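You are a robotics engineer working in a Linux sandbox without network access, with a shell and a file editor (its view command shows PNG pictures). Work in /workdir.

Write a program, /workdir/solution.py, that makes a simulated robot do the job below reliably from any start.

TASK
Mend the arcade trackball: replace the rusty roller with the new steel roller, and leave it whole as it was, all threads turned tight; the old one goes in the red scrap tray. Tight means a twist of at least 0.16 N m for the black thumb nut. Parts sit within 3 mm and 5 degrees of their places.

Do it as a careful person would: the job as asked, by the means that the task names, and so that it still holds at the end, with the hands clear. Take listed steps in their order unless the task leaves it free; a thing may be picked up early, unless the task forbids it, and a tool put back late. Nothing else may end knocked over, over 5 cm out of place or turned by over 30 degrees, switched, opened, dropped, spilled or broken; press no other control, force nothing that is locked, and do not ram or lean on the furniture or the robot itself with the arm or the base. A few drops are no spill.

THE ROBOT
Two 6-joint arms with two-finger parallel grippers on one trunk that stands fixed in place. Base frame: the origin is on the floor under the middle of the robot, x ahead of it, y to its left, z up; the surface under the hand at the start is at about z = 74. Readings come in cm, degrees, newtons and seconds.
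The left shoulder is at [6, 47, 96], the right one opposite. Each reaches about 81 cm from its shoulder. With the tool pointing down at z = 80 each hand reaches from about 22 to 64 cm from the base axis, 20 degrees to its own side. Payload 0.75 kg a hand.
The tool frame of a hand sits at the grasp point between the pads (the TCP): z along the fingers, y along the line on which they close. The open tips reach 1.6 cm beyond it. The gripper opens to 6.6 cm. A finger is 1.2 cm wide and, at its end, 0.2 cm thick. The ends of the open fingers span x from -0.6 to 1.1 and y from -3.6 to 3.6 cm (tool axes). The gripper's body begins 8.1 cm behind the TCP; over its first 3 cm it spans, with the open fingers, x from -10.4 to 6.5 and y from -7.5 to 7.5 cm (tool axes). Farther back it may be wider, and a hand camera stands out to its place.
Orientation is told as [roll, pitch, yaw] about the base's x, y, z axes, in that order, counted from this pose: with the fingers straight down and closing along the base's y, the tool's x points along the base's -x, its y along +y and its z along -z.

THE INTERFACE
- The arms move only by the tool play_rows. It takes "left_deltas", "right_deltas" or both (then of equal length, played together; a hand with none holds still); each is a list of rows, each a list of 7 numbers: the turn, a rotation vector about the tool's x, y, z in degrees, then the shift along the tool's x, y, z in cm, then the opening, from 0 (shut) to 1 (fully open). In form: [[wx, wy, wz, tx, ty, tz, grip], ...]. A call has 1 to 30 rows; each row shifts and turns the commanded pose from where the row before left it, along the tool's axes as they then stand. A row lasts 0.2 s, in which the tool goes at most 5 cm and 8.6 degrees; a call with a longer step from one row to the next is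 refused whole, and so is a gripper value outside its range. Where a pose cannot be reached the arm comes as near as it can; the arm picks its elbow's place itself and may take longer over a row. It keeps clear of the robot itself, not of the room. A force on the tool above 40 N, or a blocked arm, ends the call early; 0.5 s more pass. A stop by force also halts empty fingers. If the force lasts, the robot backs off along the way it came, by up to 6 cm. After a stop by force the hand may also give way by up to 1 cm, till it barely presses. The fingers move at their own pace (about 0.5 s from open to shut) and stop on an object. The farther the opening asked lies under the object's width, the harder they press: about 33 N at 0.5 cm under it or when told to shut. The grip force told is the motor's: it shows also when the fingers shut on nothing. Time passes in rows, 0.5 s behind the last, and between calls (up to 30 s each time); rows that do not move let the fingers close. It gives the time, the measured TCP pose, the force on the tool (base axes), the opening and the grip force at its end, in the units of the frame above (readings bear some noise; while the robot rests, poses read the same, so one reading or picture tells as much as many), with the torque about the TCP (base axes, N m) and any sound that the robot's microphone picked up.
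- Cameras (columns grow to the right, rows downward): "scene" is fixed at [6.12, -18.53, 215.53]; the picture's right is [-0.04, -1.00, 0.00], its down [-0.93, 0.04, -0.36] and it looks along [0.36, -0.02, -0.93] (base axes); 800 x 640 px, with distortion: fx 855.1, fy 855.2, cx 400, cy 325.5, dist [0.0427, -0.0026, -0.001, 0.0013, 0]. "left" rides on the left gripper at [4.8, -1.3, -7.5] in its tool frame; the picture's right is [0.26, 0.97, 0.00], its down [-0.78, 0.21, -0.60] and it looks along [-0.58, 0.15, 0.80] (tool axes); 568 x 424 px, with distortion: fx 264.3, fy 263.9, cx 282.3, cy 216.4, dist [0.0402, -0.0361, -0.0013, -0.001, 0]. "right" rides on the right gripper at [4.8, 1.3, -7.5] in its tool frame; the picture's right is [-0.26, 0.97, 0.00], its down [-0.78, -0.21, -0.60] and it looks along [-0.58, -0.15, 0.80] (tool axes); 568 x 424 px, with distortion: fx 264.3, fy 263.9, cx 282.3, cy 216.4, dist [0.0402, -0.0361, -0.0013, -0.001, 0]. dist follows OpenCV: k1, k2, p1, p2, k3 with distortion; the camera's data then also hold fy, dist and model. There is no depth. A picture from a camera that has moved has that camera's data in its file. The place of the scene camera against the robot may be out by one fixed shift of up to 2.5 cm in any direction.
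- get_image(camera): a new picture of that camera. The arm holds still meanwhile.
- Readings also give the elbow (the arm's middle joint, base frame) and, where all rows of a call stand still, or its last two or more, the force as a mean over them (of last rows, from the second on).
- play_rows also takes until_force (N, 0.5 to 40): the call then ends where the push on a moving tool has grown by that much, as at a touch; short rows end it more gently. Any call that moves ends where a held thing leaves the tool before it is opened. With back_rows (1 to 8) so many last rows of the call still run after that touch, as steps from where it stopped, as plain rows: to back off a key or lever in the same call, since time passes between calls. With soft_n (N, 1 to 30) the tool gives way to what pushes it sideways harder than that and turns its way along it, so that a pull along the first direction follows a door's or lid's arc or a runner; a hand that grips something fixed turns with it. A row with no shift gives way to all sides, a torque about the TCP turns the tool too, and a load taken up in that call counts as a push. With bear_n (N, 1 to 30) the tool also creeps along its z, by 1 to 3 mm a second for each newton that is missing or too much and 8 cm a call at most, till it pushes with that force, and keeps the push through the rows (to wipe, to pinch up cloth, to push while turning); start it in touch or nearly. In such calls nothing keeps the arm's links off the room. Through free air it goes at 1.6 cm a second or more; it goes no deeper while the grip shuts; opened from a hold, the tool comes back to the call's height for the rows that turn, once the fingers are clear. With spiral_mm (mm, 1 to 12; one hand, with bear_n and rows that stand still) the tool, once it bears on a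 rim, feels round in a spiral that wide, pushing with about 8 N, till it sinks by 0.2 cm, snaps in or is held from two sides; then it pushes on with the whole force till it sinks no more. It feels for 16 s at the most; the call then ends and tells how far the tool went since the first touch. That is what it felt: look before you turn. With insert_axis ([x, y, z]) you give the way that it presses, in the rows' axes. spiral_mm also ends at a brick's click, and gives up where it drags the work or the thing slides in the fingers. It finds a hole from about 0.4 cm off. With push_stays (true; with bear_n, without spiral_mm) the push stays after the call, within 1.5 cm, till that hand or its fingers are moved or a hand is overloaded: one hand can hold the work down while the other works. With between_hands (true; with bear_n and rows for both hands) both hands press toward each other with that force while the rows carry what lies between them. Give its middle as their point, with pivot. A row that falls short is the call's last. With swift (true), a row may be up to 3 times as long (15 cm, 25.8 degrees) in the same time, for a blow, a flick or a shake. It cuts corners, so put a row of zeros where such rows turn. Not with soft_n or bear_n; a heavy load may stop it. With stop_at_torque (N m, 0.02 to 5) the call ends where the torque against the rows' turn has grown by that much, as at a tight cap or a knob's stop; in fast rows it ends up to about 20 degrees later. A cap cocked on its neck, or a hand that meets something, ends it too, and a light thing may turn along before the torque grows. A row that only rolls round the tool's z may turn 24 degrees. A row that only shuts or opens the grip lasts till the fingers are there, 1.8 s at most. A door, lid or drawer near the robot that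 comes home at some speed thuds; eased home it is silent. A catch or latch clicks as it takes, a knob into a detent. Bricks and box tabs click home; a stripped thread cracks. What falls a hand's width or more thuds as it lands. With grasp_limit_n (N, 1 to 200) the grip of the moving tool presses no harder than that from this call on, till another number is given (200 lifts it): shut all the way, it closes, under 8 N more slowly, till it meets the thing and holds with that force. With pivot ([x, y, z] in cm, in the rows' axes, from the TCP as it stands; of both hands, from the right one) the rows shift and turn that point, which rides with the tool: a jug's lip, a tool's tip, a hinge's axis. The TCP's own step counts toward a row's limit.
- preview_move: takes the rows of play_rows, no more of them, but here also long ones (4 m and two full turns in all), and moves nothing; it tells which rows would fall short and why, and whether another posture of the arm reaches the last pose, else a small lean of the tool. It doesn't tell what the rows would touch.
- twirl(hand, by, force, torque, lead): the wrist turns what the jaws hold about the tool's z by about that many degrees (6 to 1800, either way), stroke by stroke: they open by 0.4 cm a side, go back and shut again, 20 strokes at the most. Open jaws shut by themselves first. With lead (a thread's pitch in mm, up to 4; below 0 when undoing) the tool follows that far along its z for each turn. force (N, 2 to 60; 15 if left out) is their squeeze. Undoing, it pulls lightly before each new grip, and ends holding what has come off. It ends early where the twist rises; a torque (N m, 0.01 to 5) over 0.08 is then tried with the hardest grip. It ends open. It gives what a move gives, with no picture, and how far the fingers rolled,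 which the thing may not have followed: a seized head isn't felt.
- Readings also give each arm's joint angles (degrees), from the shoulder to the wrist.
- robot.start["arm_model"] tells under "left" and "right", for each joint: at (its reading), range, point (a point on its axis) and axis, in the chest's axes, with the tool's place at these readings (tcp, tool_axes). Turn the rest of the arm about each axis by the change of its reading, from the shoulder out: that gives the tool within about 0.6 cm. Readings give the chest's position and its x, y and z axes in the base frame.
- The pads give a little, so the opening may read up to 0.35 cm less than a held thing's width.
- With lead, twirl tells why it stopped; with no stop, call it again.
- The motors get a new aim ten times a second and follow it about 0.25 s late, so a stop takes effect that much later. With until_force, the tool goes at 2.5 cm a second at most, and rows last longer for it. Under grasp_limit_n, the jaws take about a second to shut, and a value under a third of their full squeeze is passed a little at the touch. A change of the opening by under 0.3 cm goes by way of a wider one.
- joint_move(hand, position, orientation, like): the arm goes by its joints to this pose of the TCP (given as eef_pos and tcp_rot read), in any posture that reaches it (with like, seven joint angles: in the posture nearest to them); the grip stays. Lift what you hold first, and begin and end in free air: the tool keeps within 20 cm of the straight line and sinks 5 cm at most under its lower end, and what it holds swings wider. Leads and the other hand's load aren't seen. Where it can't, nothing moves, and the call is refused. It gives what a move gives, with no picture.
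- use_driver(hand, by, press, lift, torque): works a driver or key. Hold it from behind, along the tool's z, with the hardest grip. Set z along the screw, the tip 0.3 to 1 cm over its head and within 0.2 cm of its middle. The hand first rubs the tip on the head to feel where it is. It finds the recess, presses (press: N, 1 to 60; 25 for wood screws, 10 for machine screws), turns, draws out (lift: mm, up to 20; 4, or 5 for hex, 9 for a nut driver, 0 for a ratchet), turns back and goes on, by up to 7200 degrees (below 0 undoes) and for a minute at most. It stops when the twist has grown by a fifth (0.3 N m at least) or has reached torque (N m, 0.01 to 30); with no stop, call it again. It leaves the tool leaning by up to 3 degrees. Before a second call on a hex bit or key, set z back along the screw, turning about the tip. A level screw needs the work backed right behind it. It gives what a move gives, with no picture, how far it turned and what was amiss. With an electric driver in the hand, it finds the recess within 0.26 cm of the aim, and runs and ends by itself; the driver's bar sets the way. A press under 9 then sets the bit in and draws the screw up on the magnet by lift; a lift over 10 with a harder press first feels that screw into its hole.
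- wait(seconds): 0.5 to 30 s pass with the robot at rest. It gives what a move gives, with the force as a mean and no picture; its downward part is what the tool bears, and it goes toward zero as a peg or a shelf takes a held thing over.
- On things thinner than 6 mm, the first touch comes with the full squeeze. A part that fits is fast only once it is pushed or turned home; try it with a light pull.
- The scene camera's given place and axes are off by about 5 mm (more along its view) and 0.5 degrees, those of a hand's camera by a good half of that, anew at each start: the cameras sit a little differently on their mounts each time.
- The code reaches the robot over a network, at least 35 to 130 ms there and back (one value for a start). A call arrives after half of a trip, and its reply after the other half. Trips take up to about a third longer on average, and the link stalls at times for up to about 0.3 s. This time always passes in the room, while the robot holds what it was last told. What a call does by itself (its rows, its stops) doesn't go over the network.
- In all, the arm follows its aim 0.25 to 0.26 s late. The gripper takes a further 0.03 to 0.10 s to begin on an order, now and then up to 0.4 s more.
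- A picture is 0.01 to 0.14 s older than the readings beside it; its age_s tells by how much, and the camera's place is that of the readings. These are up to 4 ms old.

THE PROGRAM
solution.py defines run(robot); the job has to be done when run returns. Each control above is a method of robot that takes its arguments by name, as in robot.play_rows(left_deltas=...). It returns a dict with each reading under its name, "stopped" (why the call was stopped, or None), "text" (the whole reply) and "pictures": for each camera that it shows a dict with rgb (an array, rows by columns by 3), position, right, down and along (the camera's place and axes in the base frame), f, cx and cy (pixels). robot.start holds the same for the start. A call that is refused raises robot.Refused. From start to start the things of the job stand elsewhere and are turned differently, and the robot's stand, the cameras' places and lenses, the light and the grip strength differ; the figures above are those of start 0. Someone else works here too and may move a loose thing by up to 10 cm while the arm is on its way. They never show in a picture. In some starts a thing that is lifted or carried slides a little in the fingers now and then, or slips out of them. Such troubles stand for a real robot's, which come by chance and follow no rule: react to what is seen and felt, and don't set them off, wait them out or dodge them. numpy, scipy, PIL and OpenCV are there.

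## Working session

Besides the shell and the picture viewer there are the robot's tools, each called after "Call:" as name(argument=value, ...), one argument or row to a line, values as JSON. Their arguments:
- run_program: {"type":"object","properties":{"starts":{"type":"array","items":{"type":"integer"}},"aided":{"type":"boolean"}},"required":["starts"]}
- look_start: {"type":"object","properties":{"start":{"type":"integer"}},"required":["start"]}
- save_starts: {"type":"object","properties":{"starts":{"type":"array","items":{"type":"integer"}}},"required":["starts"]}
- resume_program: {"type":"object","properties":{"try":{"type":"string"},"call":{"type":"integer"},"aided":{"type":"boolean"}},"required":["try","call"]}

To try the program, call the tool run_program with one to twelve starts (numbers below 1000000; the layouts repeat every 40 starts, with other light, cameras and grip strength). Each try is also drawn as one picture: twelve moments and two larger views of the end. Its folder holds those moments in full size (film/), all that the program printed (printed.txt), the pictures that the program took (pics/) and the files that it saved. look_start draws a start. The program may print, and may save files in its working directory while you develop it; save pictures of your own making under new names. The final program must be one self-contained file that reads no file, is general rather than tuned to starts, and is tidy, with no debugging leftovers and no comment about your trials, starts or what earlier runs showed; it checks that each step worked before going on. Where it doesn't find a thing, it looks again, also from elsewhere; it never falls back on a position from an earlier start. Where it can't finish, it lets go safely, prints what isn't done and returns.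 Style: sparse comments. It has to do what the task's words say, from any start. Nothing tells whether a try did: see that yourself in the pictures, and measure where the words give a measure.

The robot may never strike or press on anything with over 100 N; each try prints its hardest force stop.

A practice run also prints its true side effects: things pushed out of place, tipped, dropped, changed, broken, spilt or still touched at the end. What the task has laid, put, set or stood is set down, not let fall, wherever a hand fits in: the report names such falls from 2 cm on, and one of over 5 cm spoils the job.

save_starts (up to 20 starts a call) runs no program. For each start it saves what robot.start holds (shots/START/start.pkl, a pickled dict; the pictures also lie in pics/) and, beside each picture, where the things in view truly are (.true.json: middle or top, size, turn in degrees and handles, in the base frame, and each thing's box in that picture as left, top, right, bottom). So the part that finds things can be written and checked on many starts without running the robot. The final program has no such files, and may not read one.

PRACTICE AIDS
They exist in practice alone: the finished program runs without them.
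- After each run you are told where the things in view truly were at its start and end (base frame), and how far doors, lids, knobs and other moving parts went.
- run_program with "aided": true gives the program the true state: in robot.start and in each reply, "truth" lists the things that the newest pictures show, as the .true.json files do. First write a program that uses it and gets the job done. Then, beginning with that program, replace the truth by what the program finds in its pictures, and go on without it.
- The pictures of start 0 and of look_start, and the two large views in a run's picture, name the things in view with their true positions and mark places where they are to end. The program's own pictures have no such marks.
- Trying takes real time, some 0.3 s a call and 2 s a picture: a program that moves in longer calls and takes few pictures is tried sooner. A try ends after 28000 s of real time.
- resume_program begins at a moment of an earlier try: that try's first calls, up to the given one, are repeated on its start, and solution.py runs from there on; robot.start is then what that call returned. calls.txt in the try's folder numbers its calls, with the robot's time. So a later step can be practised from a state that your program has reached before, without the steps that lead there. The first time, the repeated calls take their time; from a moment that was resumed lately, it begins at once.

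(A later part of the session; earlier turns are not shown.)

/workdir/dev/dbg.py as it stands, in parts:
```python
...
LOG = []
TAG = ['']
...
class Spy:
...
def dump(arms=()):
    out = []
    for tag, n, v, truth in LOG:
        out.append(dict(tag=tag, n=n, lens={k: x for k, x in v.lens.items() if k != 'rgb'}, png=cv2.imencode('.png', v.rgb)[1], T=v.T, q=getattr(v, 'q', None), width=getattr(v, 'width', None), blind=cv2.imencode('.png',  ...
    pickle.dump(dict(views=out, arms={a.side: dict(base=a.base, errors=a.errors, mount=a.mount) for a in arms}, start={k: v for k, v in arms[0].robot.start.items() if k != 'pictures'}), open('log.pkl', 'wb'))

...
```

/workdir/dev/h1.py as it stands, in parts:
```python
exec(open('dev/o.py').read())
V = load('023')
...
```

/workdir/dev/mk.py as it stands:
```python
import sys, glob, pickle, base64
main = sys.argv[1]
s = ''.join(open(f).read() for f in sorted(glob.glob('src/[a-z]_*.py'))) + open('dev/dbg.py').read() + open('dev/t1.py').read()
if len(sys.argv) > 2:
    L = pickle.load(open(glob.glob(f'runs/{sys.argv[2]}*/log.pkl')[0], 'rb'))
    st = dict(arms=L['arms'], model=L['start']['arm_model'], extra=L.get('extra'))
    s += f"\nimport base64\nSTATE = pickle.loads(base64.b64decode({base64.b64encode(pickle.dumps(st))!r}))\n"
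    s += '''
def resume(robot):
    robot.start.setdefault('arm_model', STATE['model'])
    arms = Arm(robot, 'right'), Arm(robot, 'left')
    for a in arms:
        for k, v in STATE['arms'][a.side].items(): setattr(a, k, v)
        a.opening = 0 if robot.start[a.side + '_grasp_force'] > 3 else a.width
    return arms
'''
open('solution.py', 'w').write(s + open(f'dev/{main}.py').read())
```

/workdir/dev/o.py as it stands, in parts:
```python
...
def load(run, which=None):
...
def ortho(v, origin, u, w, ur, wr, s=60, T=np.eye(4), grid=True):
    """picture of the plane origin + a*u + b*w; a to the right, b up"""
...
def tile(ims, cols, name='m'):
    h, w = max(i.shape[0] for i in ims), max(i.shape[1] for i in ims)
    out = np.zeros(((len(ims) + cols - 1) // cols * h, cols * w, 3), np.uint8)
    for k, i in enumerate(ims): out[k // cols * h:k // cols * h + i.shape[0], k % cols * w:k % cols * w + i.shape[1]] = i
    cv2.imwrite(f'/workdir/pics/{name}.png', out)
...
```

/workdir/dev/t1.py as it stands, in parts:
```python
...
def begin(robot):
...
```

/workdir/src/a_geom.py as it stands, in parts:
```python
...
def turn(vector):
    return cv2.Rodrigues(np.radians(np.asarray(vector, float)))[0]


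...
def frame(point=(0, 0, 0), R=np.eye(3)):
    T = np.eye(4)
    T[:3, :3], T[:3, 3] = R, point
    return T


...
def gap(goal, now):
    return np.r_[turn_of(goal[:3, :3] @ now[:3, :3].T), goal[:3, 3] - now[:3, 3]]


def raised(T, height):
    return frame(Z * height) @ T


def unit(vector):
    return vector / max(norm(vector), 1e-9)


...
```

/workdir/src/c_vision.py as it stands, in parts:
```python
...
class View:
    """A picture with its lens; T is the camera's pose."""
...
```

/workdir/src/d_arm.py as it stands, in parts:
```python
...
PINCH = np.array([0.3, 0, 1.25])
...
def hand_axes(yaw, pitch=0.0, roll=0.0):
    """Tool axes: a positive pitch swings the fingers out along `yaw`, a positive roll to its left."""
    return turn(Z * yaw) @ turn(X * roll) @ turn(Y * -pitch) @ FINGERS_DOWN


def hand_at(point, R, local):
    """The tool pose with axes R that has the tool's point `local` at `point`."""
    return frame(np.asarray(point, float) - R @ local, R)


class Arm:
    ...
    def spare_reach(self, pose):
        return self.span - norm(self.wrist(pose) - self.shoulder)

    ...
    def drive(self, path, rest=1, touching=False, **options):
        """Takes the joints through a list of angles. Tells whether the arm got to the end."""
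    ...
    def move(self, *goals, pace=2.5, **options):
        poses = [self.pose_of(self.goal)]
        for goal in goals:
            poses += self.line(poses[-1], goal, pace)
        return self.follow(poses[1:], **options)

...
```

View /workdir/pics/m.png

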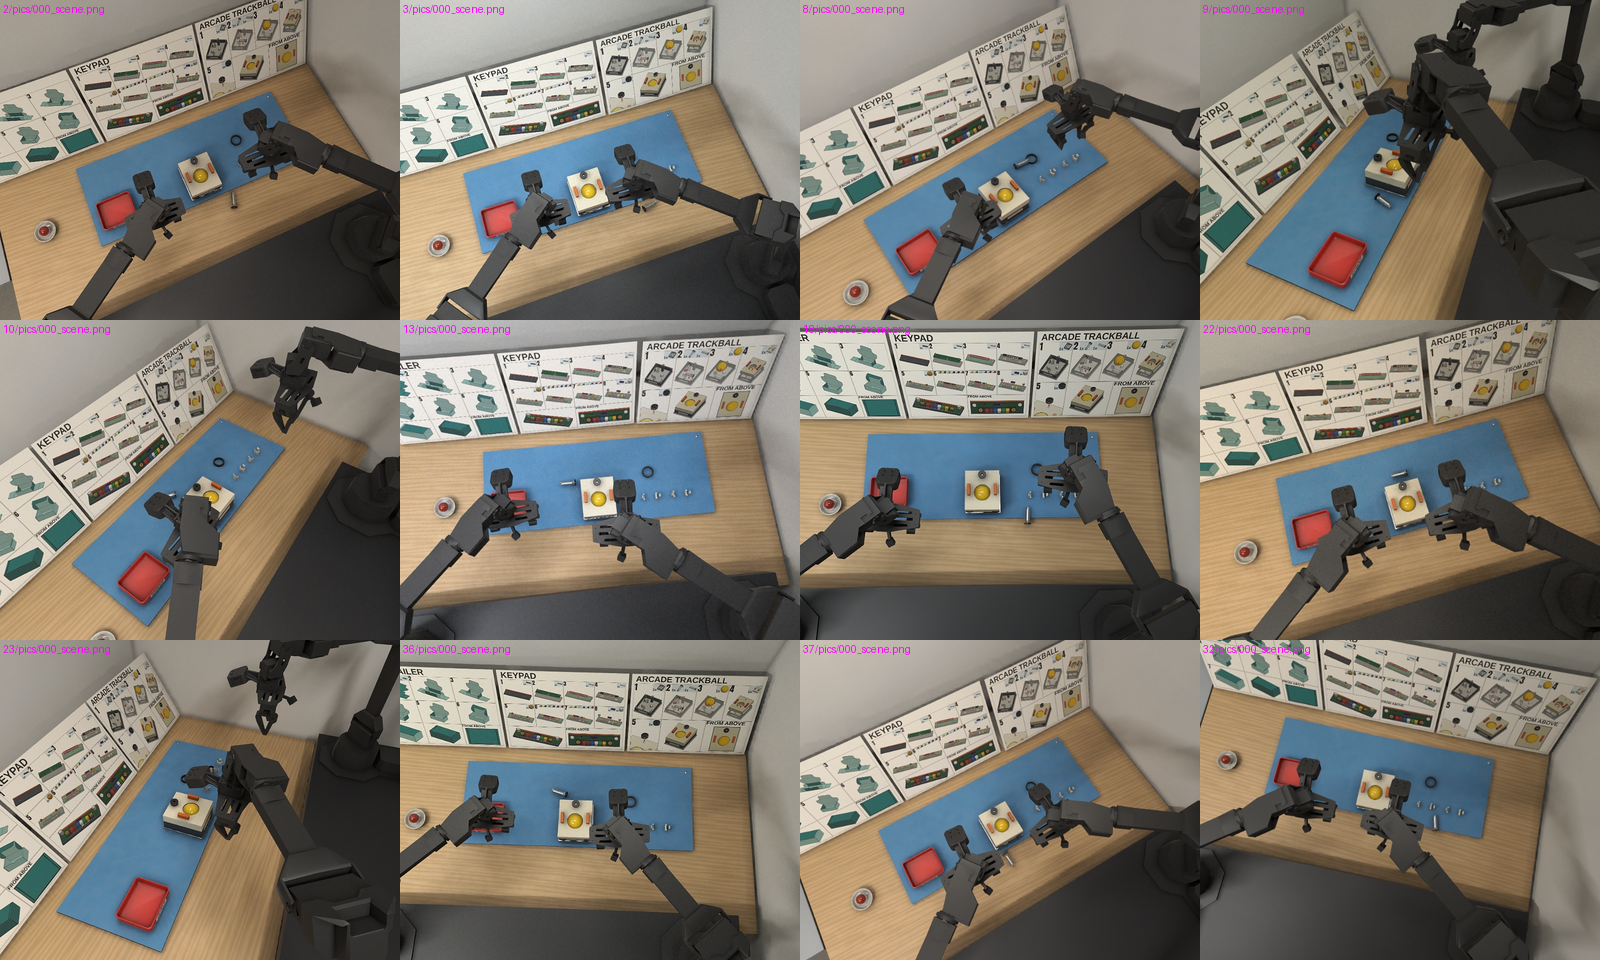

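```bash
cd /workdir && python3 - <<'E'
import pickle,numpy as np
s=pickle.load(open('shots/0/start.pkl','rb'))
for side in('right','left'):
  m=s['arm_model'][side]
  for k in m: print(k,np.round(m[k],2).tolist())
E
cat > dev/m10.py <<'E'
def run(robot):
    robot = Spy(robot)
    A, left = begin(robot)
    try:
        P = np.array([0., 8, 30])
        R0 = hand_axes(60, 80)
        A.move(frame((0, -10, 25), hand_axes(50)), frame(P, R0))
        TAG[0] = 'hand'
        for roll in (0, -45, -90, -135, 45, 90, 135, 170):
            q = A.goal.copy(); n = int(abs(roll - q[5]) / 8) + 2
            A.drive([np.r_[q[:5], a] for a in np.linspace(q[5], roll, n)[1:]], rest=3)
            v = View(robot.get_image(camera='scene')['pictures']['scene']); v.T = LOG[0][2].T; v.notes = A.pose; v.width = A.width
            if roll == -135: A.opening = 2.2
    finally:
        dump((A, left))
E
python3 dev/mk.py m10
```

```text
at [38.93, 0.93, 0.0, 80.38, 0.0, 99.09, 38.91]
range [[-175.0, 175.0], [-104.0, 70.0], [0.0, 0.0], [2.0, 178.0], [-175.0, 175.0], [-105.0, 126.0], [-175.0, 175.0]]
point [[6.0, -47.0, -4.8], [6.0, -47.0, 0.0], [6.0, -47.0, 0.0], [11.01, -42.95, 29.9], [26.39, -30.53, 32.92], [34.08, -24.31, 34.43], [34.02, -24.36, 23.96]]
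axis [[0.0, 0.0, 1.0], [-0.63, 0.78, 0.0], [0.0, 0.0, 0.0], [-0.63, 0.78, 0.0], [0.77, 0.62, 0.15], [-0.63, 0.78, 0.0], [-0.01, -0.0, -1.0]]Traceback (most recent call last):
  File "<stdin>", line 5, in <module>
    return _wrapfunc(a, 'round', decimals=decimals, out=out)
    return _wrapit(obj, method, *args, **kwds)
    result = getattr(arr, method)(*args, **kwds)
numpy._core._exceptions._UFuncOutputCastingError: Cannot cast ufunc 'multiply' output from dtype('float64') to dtype('bool') with casting rule 'same_kind'
```

Call:
run_program(
  starts=[0],
  aided=true,
)

```text
start 0: the program ran to its end; ended at 79 s after 47 calls; force stops 0; side effects: none; picture: runs/024_start0/film.png
truly, at the start (base frame, cm): new steel roller middle [52.2, -38.3, 75.7], turned -55.0 degrees; large yellow ball middle [51.0, -14.0, 79.6], turned -90.0 degrees; cream trackball cover middle [51.9, -14.0, 80.7], turned -90.0 degrees; black thumb nut middle [56.6, -14.0, 82.0], turned -90.0 degrees; red scrap tray top [52.5, 17.0, 75.2], turned -90.0 degrees; red scrap tray middle [52.5, 17.0, 76.0], turned -90.0 degrees; arcade trackball housing middle [51.9, -14.0, 78.3], turned -90.0 degrees; blue work board middle [58.5, -14.0, 75.4], turned -90.0 degrees
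truly, at the end (base frame, cm): new steel roller middle [52.2, -38.3, 75.7], turned -55.0 degrees; large yellow ball middle [51.0, -14.0, 79.6], turned -90.0 degrees; cream trackball cover middle [51.9, -14.0, 80.7], turned -90.0 degrees; red scrap tray top [52.5, 17.0, 75.2], turned -90.0 degrees; arcade trackball housing middle [51.9, -14.0, 78.3], turned -90.0 degrees; blue work board middle [58.5, -14.0, 75.4], turned -90.0 degrees; red trackball ball middle [50.3, 36.7, 76.4], turned 26.0 degrees; red scrap tray middle [52.5, 17.0, 76.0], turned -90.0 degrees; small white dish middle [50.3, 36.7, 75.0], turned 26.0 degrees; keypad leaflet middle [88.9, -9.0, 87.3], turned -90.0 degrees
scene 0.9192273 0.9041533546325878 [  0.07  -0.27  -0.25  51.91 -11.89  76.17]
marks 3 [ 0.09 -0.01 -0.06  0.25 -0.71 -0.41 -0.    0.    0.15  0.7   1.12 -0.23 -0.   -0.   -0.   -0.    0.    0.  ]
marks 6 [ 0.1  -0.02 -0.06 -0.13 -0.17 -0.23 -0.    0.    0.02  0.68  1.59 -0.02  0.02 -0.01 -0.   -0.01 -0.   -0.  ]
marks 9 [ 0.1  -0.02 -0.05 -0.06 -0.13 -0.22 -0.    0.    0.03  0.73  1.59  0.    0.01 -0.01 -0.   -0.01 -0.   -0.  ]
0.8663838812301167 [-0.    0.21 -0.11  0.1   1.05 -0.41 -0.1  -0.03 -0.4   1.2   1.99  0.1   0.09 -0.03 -0.   -0.05 -0.   -0.01]
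0.8902337228714524 [-0.01  0.32 -0.3   0.19  1.24 -0.36 -0.11 -0.16 -0.39  1.27  1.95  0.13  0.11 -0.04 -0.   -0.05  0.02  0.01] [-0.01 -0.05  0.09  0.1   0.34 -0.44]
```

```bash
cd /workdir && cat > /tmp/a.py <<'E'
exec(open('dev/o.py').read())
V=load('024',lambda i,d:d['tag']=='hand')
ims=[]
for v in V:
    P=v.notes
    side=unit(np.cross(P[:3,2],v.T[:3,3]-P[:3,3]))
    im=ortho(v,P[:3,3],side,-P[:3,2],(-13,13),(-4,26),15,grid=False)
    for k in range(-12,13,2):
        for m in range(-4,26,2): cv2.circle(im,(int((k+13)*15),int((26-m)*15)),2 if k==0 or m%10==0 else 1,(0,255,0),-1)
    cv2.putText(im,str(P[:3,:3].T@side)+str(P[:3,:3].T@unit(v.T[:3,3]-P[:3,3])),(3,14),0,.45,(255,0,255))
    ims.append(im)
tile(ims,4)
print(load.L['start']['arm_model']['left'])
E
python3 /tmp/a.py
```

```text
{'at': [61.13, 21.6, 0.0, 60.45, 0.13, 98.64, 61.1], 'range': [[-175.0, 175.0], [-104.0, 70.0], [0.0, 0.0], [2.0, 178.0], [-175.0, 175.0], [-105.0, 126.0], [-175.0, 175.0]], 'point': [[6.0, 47.0, -4.81], [6.0, 47.0, 0.0], [6.0, 47.0, 0.0], [14.01, 32.48, 25.7], [23.57, 15.13, 28.46], [28.35, 6.46, 29.85], [28.27, 6.56, 19.37]], 'axis': [[0.0, 0.0, -1.0], [0.8757, 0.4829, 0.0], [0.0, 0.0, 0.0], [0.8757, 0.4829, 0.0], [-0.4782, 0.8673, -0.1382], [0.8759, 0.4826, -0.0023], [0.0078, -0.0095, 0.9999]], 'slides': [False, False, False, False, False, False, False], 'tcp': [28.2, 6.65, 9.87], 'tool_axes': [[-1.0, -0.0001, 0.007], [0.0, 1.0, 0.0095], [-0.007, 0.0095, -0.9999]]}
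```

View /workdir/pics/m.png

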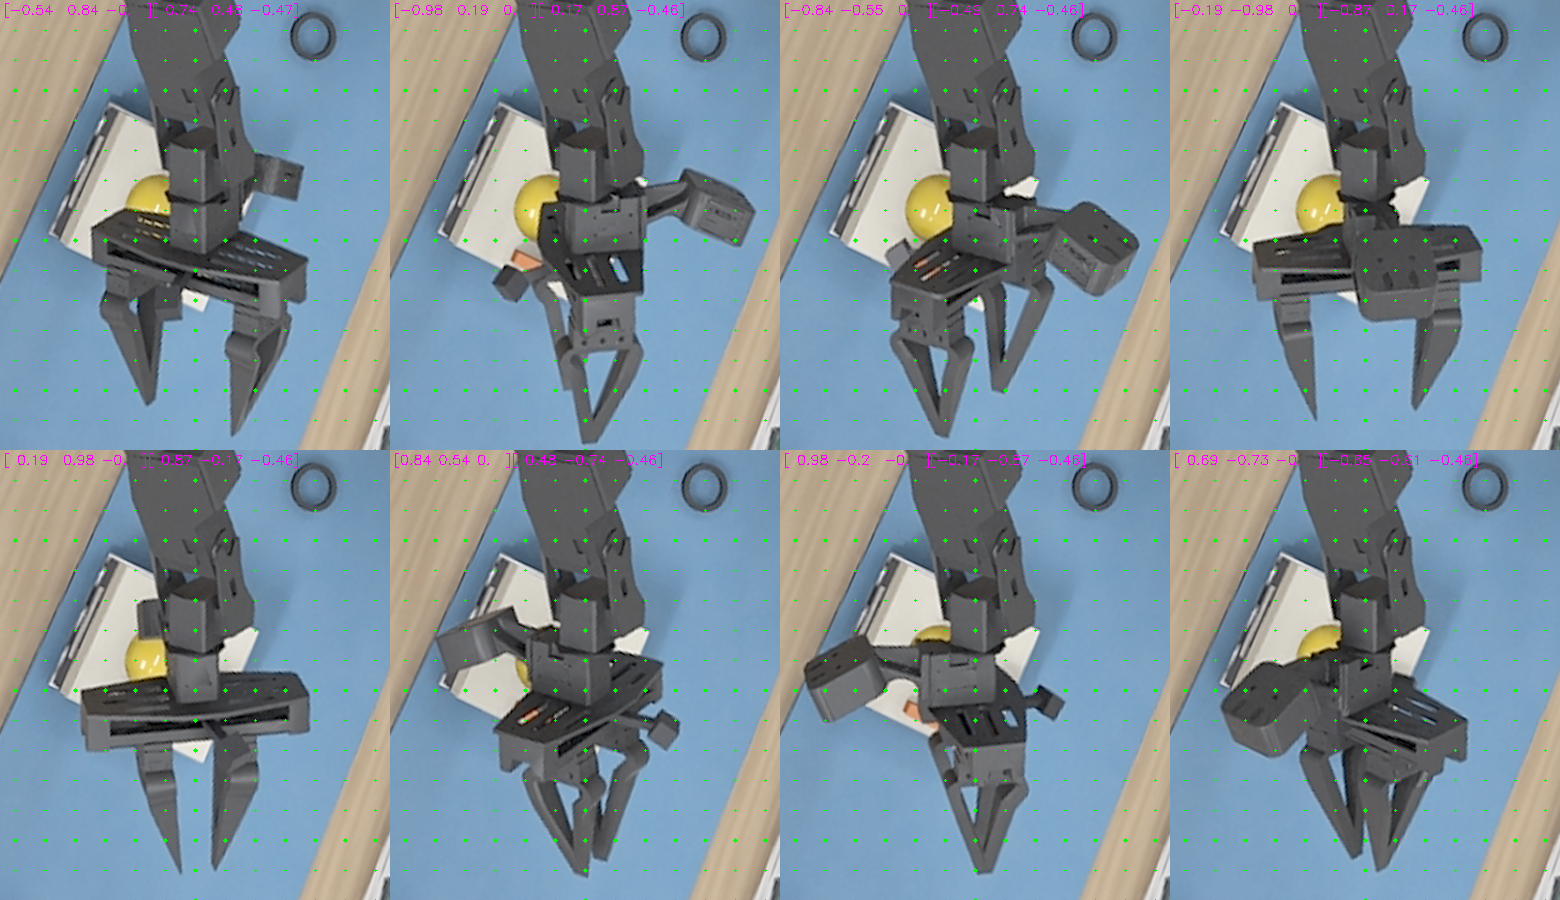

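```bash
cd /workdir
cat > /tmp/a.py <<'E'
exec(open('dev/o.py').read())
V=load('024',(7,8,9))+load('023',(4,5))
tile([ortho(v,(0,0,.7),-Y,X,(12,34),(-4,14),24) for v in V],3)
E
python3 /tmp/a.py
```

```text
(no output)
```

View /workdir/pics/m.png

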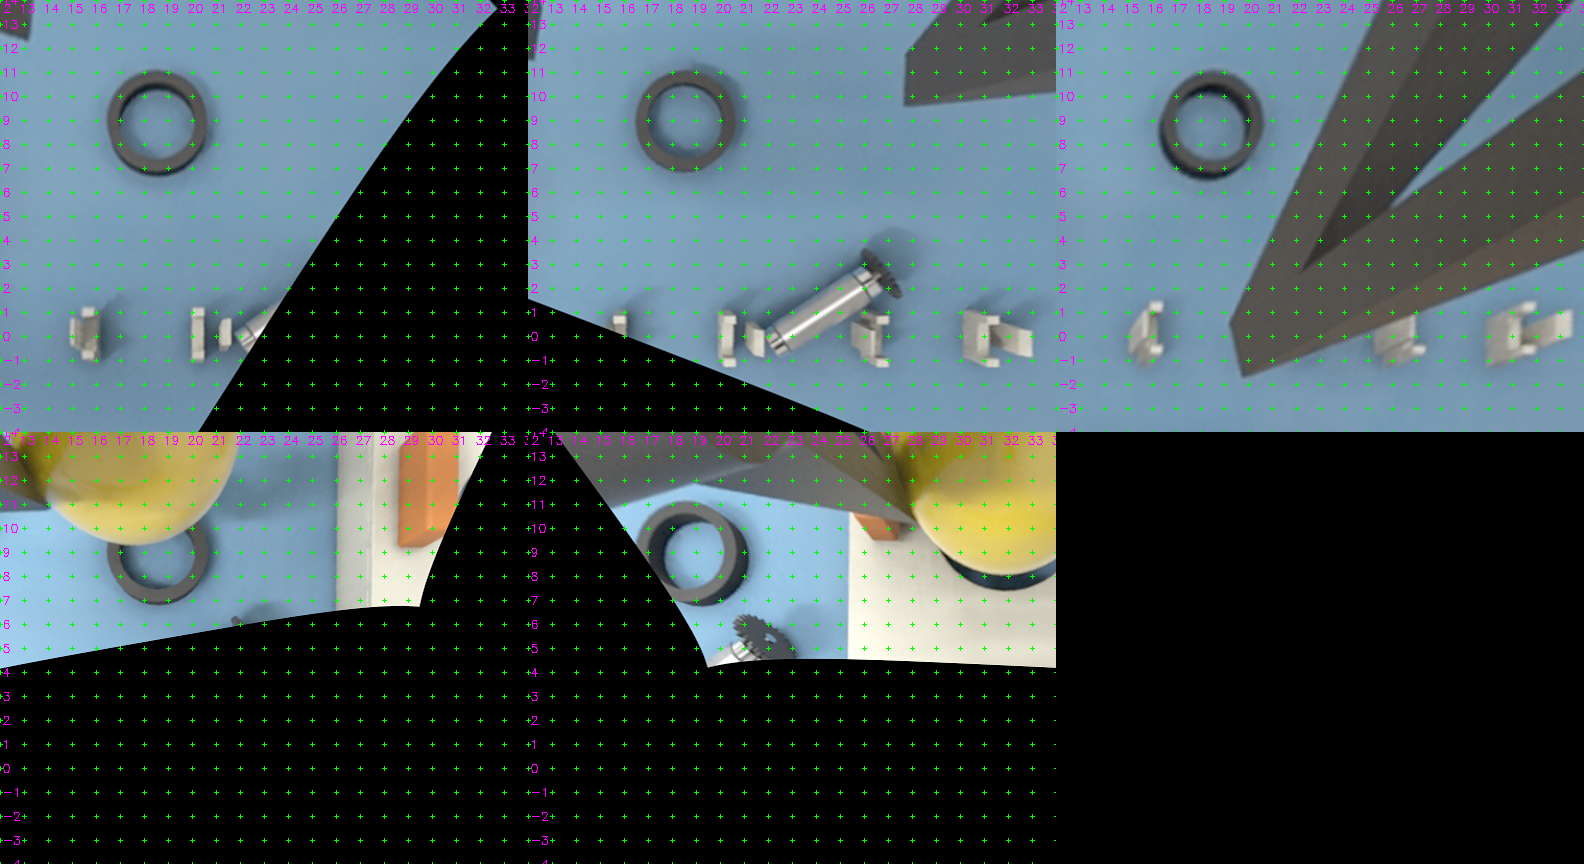

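```bash
cd /workdir && cat > dev/m11.py <<'E'
def run(robot):
    robot = Spy(robot)
    A, left = resume(robot)
    for z, lean in ((4, 0), (4, 30), (9, 0)):
        d = turn(Z * 12) @ X
        at = lambda r: hand_at(A.shoulder * [1, 1, 0] + d * (r + 21.2 * np.sin(np.radians(lean))) + Z * z, hand_axes(12, lean), PINCH)
        A.move(raised(at(45), 12), at(54))
        for r in np.arange(55, 61.1, .5):
            ok = A.move(at(r))
            print(z, lean, r, '%.2f' % A.spare_reach(at(r)), A.q, A.aim, gap(at(r), A.pose), [l for l in A.reply['text'].split('\n') if 'joints allow' in l])
            if not ok: break
E
python3 dev/mk.py m11 024; sed -n 25,32p runs/024_start0/calls.txt | cut -c1-100
```

```text
25 44.1 s play_rows
26 45.1 s play_rows
27 45.2 s get_image
28 47.4 s play_rows
29 48.4 s play_rows
30 48.5 s get_image
31 53.5 s play_rows
32 58.1 s play_rows
```

Call:
resume_program(
  try="024_start0",
  call=27,
  aided=true,
)

```text
start 0: the program ran to its end; ended at 95 s after 42 calls; force stops 0; side effects: none; picture: runs/025_start0/film.png
truly, at the start (base frame, cm): new steel roller middle [52.2, -38.3, 75.7], turned -55.0 degrees; large yellow ball middle [51.0, -14.0, 79.6], turned -90.0 degrees; cream trackball cover middle [51.9, -14.0, 80.7], turned -90.0 degrees; black thumb nut middle [56.6, -14.0, 82.0], turned -90.0 degrees; red scrap tray top [52.5, 17.0, 75.2], turned -90.0 degrees; red scrap tray middle [52.5, 17.0, 76.0], turned -90.0 degrees; arcade trackball housing middle [51.9, -14.0, 78.3], turned -90.0 degrees; blue work board middle [58.5, -14.0, 75.4], turned -90.0 degrees
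truly, at the end (base frame, cm): new steel roller middle [52.2, -38.3, 75.7], turned -55.0 degrees; large yellow ball middle [51.0, -14.0, 79.6], turned -90.0 degrees; cream trackball cover middle [51.9, -14.0, 80.7], turned -90.0 degrees; black thumb nut middle [56.6, -14.0, 82.0], turned -90.0 degrees; red scrap tray top [52.5, 17.0, 75.2], turned -90.0 degrees; blue work board middle [58.5, -14.0, 75.4], turned -90.0 degrees; arcade trackball housing middle [51.9, -14.0, 78.3], turned -90.0 degrees; trackball leaflet middle [88.9, -52.0, 87.3], turned -90.0 degrees; keypad leaflet middle [88.9, -9.0, 87.3], turned -90.0 degrees; red trackball ball middle [50.3, 36.7, 76.4], turned 26.0 degrees; small white dish middle [50.3, 36.7, 75.0], turned 26.0 degrees; red scrap tray middle [52.5, 17.0, 76.0], turned -90.0 degrees
 56.34  0.21 75.22 -0.13] [-0.11 -0.09 -0.16  0.05 -0.06  0.07] ["right joints allow a turn about the tool's z of: [170.0, -170.0]"]
9 0 55.5 4.08 [12.07 48.52 53.7  -0.01 76.72  0.25] [11.94 48.61 53.7   0.07 76.48  0.05] [ 0.07  0.04  0.05 -0.05  0.01 -0.07] ["right joints allow a turn about the tool's z of: [170.0, -170.0]"]
9 0 56.0 3.58 [12.04 50.03 51.01 -0.01 77.94  0.3 ] [11.93 49.95 51.29  0.15 77.58 -0.02] [ 0.07 -0.    0.13 -0.06  0.03  0.03] ["right joints allow a turn about the tool's z of: [170.0, -170.0]"]
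9 0 56.5 3.09 [12.04 51.16 48.88  0.09 78.79  0.28] [12.11 51.26 48.72  0.22 78.82 -0.13] [-0.05  0.13  0.13  0.02  0.02  0.04] ["right joints allow a turn about the tool's z of: [170.0, -170.0]"]
9 0 57.0 2.59 [12.05 52.85 45.64  0.09 80.36  0.29] [12.14 53.05 45.21  0.2  80.69 -0.22] [-0.05  0.1   0.12 -0.    0.01  0.06] ["right joints allow a turn about the tool's z of: [170.0, -170.0]"]
9 0 57.5 2.10 [12.06 55.01 41.3  -0.   83.02  0.02] [12.15 54.89 41.56  0.17 82.62 -0.31] [ 0.14 -0.35 -0.19  0.03  0.03 -0.03] ["right joints allow a turn about the tool's z of: [170.0, -170.0]"]
9 0 58.0 1.61 [12.06 56.42 38.69 -0.   83.61  0.01] [12.16 56.51 38.46  0.23 83.72 -0.11] [ 0.01  0.25 -0.19 -0.03  0.03  0.04] ["right joints allow a turn about the tool's z of: [170.0, -170.0]"]
9 0 58.5 1.11 [12.06 58.67 34.36 -0.   85.7   0.01] [12.17 58.99 33.56  0.29 86.39  0.1 ] [ 0.01  0.24 -0.2  -0.04  0.03  0.07] ["right joints allow a turn about the tool's z of: [170.0, -170.0]"]
9 0 59.0 0.62 [12.05 61.68 28.24  0.19 89.2   0.4 ] [12.18 62.01 27.48  0.36 89.69  0.33] [-0.09 -0.18  0.19  0.06 -0.01 -0.03] ["right joints allow a turn about the tool's z of: [170.0, -170.0]"]
9 0 59.5 0.12 [12.05 63.24 25.19  0.09 90.68  0.41] [12.2  62.87 25.85  0.23 90.3   0.17] [ 0.   -0.15  0.18  0.33  0.08 -0.01] ["right joints allow a turn about the tool's z of: [170.0, -170.0]"]
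9 0 60.0 -0.37 [12.06 62.72 26.58  0.1  90.02  0.01] [12.22 59.82 27.63  0.19 89.48 -0.  ] [ 0.04 -0.36 -0.22  0.95  0.2   0.18] ["right joints allow a turn about the tool's z of: [170.0, -170.0]"]
9 0 60.5 -0.87 [12.07 62.6  25.96  0.09 89.96  0.44] [12.23 59.71 27.07  0.16 89.36  0.22] [-0.11  0.42  0.2   1.2   0.24 -0.27] ["right joints allow a turn about the tool's z of: [170.0, -170.0]"]
9 0 61.0 -1.36 [12.04 62.48 27.75  0.1  89.38  0.1 ] [12.22 60.31 27.92  0.13 89.33  0.02] [ 0.1  -0.64 -0.11  2.06  0.46  0.54] ["right joints allow a turn about the tool's z of: [170.0, -170.0]"]
```

```bash
cd /workdir && head -20 runs/025_start0/printed.txt | sed 's/\["right j.*//' | cut -c1-330; grep -l "out of reach" runs/*/printed.txt; grep -h "out of reach" runs/021*/printed.txt | head -3 | cut -c1-400
```

```text
4 0 55.0 5.15 [11.87 50.89 58.87  0.24 68.98  0.13] [11.92 50.94 58.78  0.28 69.01 -0.27] [-0.19  0.19  0.24 -0.17  0.12 -0.16] 
4 0 55.5 4.65 [11.98 52.24 56.51  0.13 70.41 -0.  ] [12.29 52.14 56.77  0.11 70.05 -0.25] [-0.01 -0.21 -0.05 -0.01  0.07 -0.02] 
4 0 56.0 4.15 [12.08 53.48 54.02  0.13 71.64 -0.  ] [12.39 53.27 54.6   0.06 70.89 -0.08] [-0.01 -0.19 -0.15  0.01 -0.02 -0.04] 
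4 0 56.5 3.65 [12.12 54.5  52.29 -0.14 71.83  0.14] [12.34 54.51 52.26  0.   71.82  0.09] [ 0.13  0.37 -0.13 -0.02  0.03  0.09] 
4 0 57.0 3.15 [12.12 55.99 49.13 -0.   73.83  0.29] [12.14 56.17 48.81  0.21 73.95  0.13] [ 0.07  0.02  0.05  0.05 -0.01 -0.02] 
4 0 57.5 2.65 [12.12 57.62 45.9  -0.   75.41  0.28] [12.09 57.9  45.44  0.28 75.6   0.02] [ 0.06  0.04  0.04  0.02 -0.01 -0.02] 
4 0 58.0 2.16 [12.08 59.8  41.78 -0.   77.43  0.33] [12.05 59.7  41.94  0.35 77.35 -0.07] [ 0.08 -0.04  0.12 -0.08  0.01  0.08] 
4 0 58.5 1.66 [12.05 61.19 38.79  0.09 78.88  0.29] [12.12 61.21 38.78  0.42 78.94 -0.19] [-0.05  0.1   0.12 -0.02  0.02 -0.04] 
4 0 59.0 1.16 [12.06 63.97 33.23  0.3  82.09 -0.02] [12.31 63.53 34.25  0.39 81.27 -0.27] [-0.16 -0.37 -0.19  0.03 -0.06 -0.05] 
4 0 59.5 0.66 [12.08 66.38 28.61  0.   83.84  0.03] [12.33 65.79 29.84  0.16 83.09 -0.03] [ 0.03  0.13 -0.2  -0.07  0.01  0.05] 
4 0 60.0 0.16 [12.13 66.85 27.65  0.   84.32  0.09] [12.33 66.71 27.9   0.22 84.23  0.18] [ 0.03  0.14 -0.19  0.36  0.04  0.04] 
4 0 60.5 -0.34 [12.07 67.7  25.89  0.2  85.64  0.31] [12.12 67.16 26.92  0.28 84.9   0.32] [-0.07 -0.3   0.1   0.87  0.15  0.01] 
4 0 61.0 -0.84 [12.08 67.67 26.71  0.   85.35  0.33] [12.25 64.38 28.11  0.14 84.25  0.24] [ 0.22 -0.74  0.1   1.54  0.35  0.4 ] 
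4 30 55.0 5.33 [12.15 53.08 60.45 -0.1  35.24  0.33] [12.01 53.03 60.22  0.42 35.47 -0.1 ] [ 0.1   0.22  0.1   0.02  0.   -0.03] 
4 30 55.5 4.83 [11.96 54.5  57.29  0.53 37.47 -0.24] [11.94 54.39 57.5   0.77 37.03 -0.44] [-0.1  -0.32  0.04 -0.02  0.08 -0.09] 
4 30 56.0 4.33 [11.96 55.59 55.59  0.53 37.88 -0.23] [12.23 55.56 55.47  0.46 37.61 -0.2 ] [-0.14 -0.13  0.03  0.08  0.1   0.11] 
4 30 56.5 3.83 [12.1  56.93 52.74 -0.2  39.07  0.35] [12.36 56.94 52.52  0.15 39.08  0.05] [ 0.18  0.27  0.14 -0.07  0.07 -0.03] 
4 30 57.0 3.33 [12.1  58.8  48.95  0.22 41.52  0.22] [12.19 58.37 49.64  0.55 40.76 -0.27] [-0.04 -0.32  0.14 -0.06 -0.03  0.04] 
4 30 57.5 2.83 [12.09 59.52 47.64  0.22 41.76  0.21] [12.14 59.42 47.55  0.53 41.49 -0.43] [-0.11  0.02  0.14  0.11  0.01  0.05] 
4 30 58.0 2.33 [12.1  61.67 43.    0.18 44.45 -0.36] [12.13 61.38 43.52  0.5  43.61 -0.58] [ 0.24 -0.11 -0.38 -0.03 -0.02 -0.07] 
runs/004_start2/printed.txt
runs/012_start1/printed.txt
runs/018_start10/printed.txt
```

```bash
cd /workdir && sed -n 21,27p runs/025_start0/printed.txt | sed 's/\["right j.*//' | cut -c1-330;  grep -h "out of reach" runs/0{04,12,18}*/printed.txt | head -4 | cut -c1-400; head -30 runs/021*/printed.txt | cut -c1-250
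```

```text
4 30 58.5 1.83 [12.08 63.01 40.57  0.04 45.13  0.18] [12.12 62.98 40.5   0.48 44.87 -0.13] [ 0.03  0.27  0.06 -0.01  0.04 -0.02] 
4 30 59.0 1.33 [12.1  65.2  36.21  0.07 47.36  0.17] [12.24 65.32 35.77  0.61 47.53 -0.21] [ 0.02  0.19  0.04 -0.02  0.01  0.02] 
4 30 59.5 0.83 [12.11 68.43 29.61  0.31 51.3   0.2 ] [12.12 67.93 30.41  0.68 50.47 -0.26] [-0.12 -0.41  0.06  0.02 -0.07  0.07] 
4 30 60.0 0.33 [12.   69.82 26.01  0.41 52.76 -0.03] [12.01 69.36 27.53  0.51 51.54 -0.32] [-0.26  0.33 -0.03  0.01  0.03 -0.49] 
4 30 60.5 -0.17 [11.99 70.04 27.51  0.23 52.   -0.02] [12.26 69.41 28.69  0.24 51.16 -0.15] [ 0.1  -0.57 -0.02  0.86  0.28  0.69] 
4 30 61.0 -0.67 [12.19 69.52 27.68 -0.13 51.76  0.38] [12.36 67.15 27.46  0.14 51.53  0.  ] [0.14 0.03 0.08 1.22 0.21 0.13] 
9 0 55.0 4.57 [12.08 47.14 56.58  0.2  75.3  -0.01] [11.96 47.29 56.34  0.21 75.22 -0.13] [-0.11 -0.09 -0.16  0.05 -0.06  0.07] 
left hand out of reach, approached as far as the arm can: row 3 (row 3: the arm is stretched; short by 1.7 cm and 0.0 degrees)
  ! 81 ['right hand out of reach, approached as far as the arm can: row 8 (row 8: joint 4, 6 at its end (1 is at the shoulder); short by 0.2 cm and 7.0 degrees)']
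  ! 82 ['right hand out of reach, approached as far as the arm can: row 1 (row 1: joint 4, 6 at its end (1 is at the shoulder); short by 0.7 cm and 6.0 degrees)']
  ! 84 ['right hand out of reach, approached as far as the arm can: row 1 (row 1: joint 4, 6 at its end (1 is at the shoulder); short by 0.5 cm and 7.0 degrees)']
```

```bash
cd /workdir && for r in 020 021 022; do echo == $r; head -c 1800 runs/${r}*/printed.txt; ls runs/${r}*; done; python3 - <<'E'
import pickle,glob,numpy as np
np.set_printoptions(precision=2,suppress=True,linewidth=200)
for r in ('015','019','024'):
    L=pickle.load(open(glob.glob(f'runs/{r}*/log.pkl')[0],'rb')); print(L['arms']['right']['errors'],L['arms']['right']['base'][:3,3],L['start']['chest position'])
print([pickle.load(open(f'shots/{s}/start.pkl','rb'))['chest position'] for s in range(40)])
E
```

```text
== 020
calls.txt
film
film.png
id.pkl
pics
printed.txt
solution.py
== 021
calls.txt
film
film.png
id.pkl
pics
printed.txt
solution.py
== 022
7 nut down [ 11.02 -10.06   0.7 ] 2.42 [0.8, 0.5, 1.8] black nut [57.2, -13.9, 75.5] y140.0 t1
12 left [ 10.92 -10.07  11.3 ] 3.99 [0.6, 0.5, -3.3] black nut [57.2, -13.9, 75.5] y140.0 t0
20 bar [ 0.92 -4.29  7.05] 0.91 [-1.5, -0.1, 6.7] cream cover [47.0, -4.1, 80.7] y-91.0 t0 | arcade housing [47.1, -4.1, 78.3] y-91.0 t0
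21 lift [ 1.03 -4.23  7.6 ] 0.91 [-0.7, -0.2, -3.2] large ball [46.2, -4.1, 79.6] y-91.0 t1 | cream cover [47.2, -4.1, 81.3] y-91.0 t0 | arcade housing [47.1, -4.1, 78.3] y-91.0 t0
24 lift [ 0.9  -4.43  8.78] 0.91 [2.0, 2.7, -3.6] large ball [46.2, -4.1, 79.6] y-91.0 t1 | cream cover [47.1, -4.2, 82.4] y-91.0 t0 | arcade housing [47.1, -4.1, 78.3] y-91.0 t0
27 lift [ 0.95 -4.44 10.07] 0.91 [0.5, 0.5, -3.6] large ball [46.2, -4.1, 79.6] y-91.0 t1 | cream cover [47.1, -4.2, 83.7] y-91.0 t0 | arcade housing [47.1, -4.1, 78.3] y-91.0 t0
30 lift [ 0.99 -4.2  13.08] 0.91 [2.3, 2.4, -3.6] large ball [46.2, -4.1, 79.6] y-91.0 t1 | cream cover [47.2, -4.0, 86.7] y-91.0 t0 | arcade housing [47.1, -4.1, 78.3] y-91.0 t0
35 over [ 10.16 -35.52   5.32] 0.91 [0.7, -0.3, 1.0] cream cover [56.3, -35.2, 79.0] y-91.0 t1
37 down [  9.97 -36.06   3.25] 0.91 [0.2, -0.4, 2.3] cream cover [56.1, -35.8, 76.9] y-91.0 t0
41 left [  9.77 -36.16  12.24] 6.61 [3.1, 0.1, -2.0] cream cover [56.1, -35.8, 76.9] y-91.0 t0
Traceback (most recent call last):
  File "solution.py", line 725, in run
    A.move(H(B + Z * 6)); A.go(H(B + Z * 3.5), .1); A.look(); A.go(H(B - Z * .2), .1, pace=.5); A.look()
                          ~~~~^^^^^^^^^^^^^^^^^^^^
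  File "solution.py", lincalls.txt
film
film.png
log.pkl
pics
printed.txt
solution.py
[-0.1   0.32 -0.8  -0.15 -3.63 -0.77  0.02  0.08  0.11 -0.04 -1.73 -0.02 -0.09 -0.13 -0.01 -0.06  0.   -0.06] [-47.55   5.91 -74.8 ] [-0.01, 0.0, 96.01]
[-0.22  0.18 -0.23  0.28  2.37 -1.99 -0.02 -0.09 -0.02 -0.07 -2.87  0.   -0.04 -0.18 -0.01 -0.05  0.02 -0.08] [-45.31  26.85 -74.8 ] [-0.01, -0.01, 96.02]
[-0.01  0.32 -0.3   0.19  1.24 -0.36 -0.11 -0.16 -0.39  1.27  1.95  0.13  0.11 -0.04 -0.   -0.05  0.02  0.01] [-51.96  11.67 -74.8 ] [-0.0, 0.0, 96.0]
[[-0.0, 0.0, 96.0], [-0.01, 0.0, 96.01], [0.01, 0.01, 95.99], [-0.01, 0.01, 95.99], [0.0, 0.0, 96.0], [-0.0, 0.01, 96.0], [-0.0, 0.02, 95.98], [-0.0, 0.01, 96.0], [0.0, 0.01, 96.0], [-0.0, 0.01, 95.99], [-0.01, -0.01, 96.02], [-0.0, 0.01, 95.99], [-0.01, 0.01, 96.0], [0.01, -0.0, 95.99], [-0.0, -0.01, 95.99], [-0.01, 0.0, 96.0], [-0.02, -0.01, 96.0], [-0.02, 0.0, 96.0], [-0.01, -0.0, 95.99], [-0.0, 0.0, 95.98], [0.01, 0.0, 96.01], [0.01, 0.0, 96.0], [-0.01, -0.0, 96.0], [0.01, 0.01, 96.01], [0.01, -0.0, 95.98], [0.02, 0.01, 95.99], [0.02, 0.01, 96.0], [-0.0, 0.0, 96.01], [0.0, 0.0, 96.01], [-0.0, -0.02, 95.99], [0.01, 0.0, 96.01], [-0.01, -0.0, 95.99], [0.0, 0.01, 96.0], [0.01, -0.0, 96.0], [-0.01, -0.01, 96.01], [-0.01, 0.02, 95.98], [0.0, -0.0, 96.01], [0.0, 0.01, 95.99], [0.01, 0.02, 96.0], [0.01, 0.01, 95.99]]
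```

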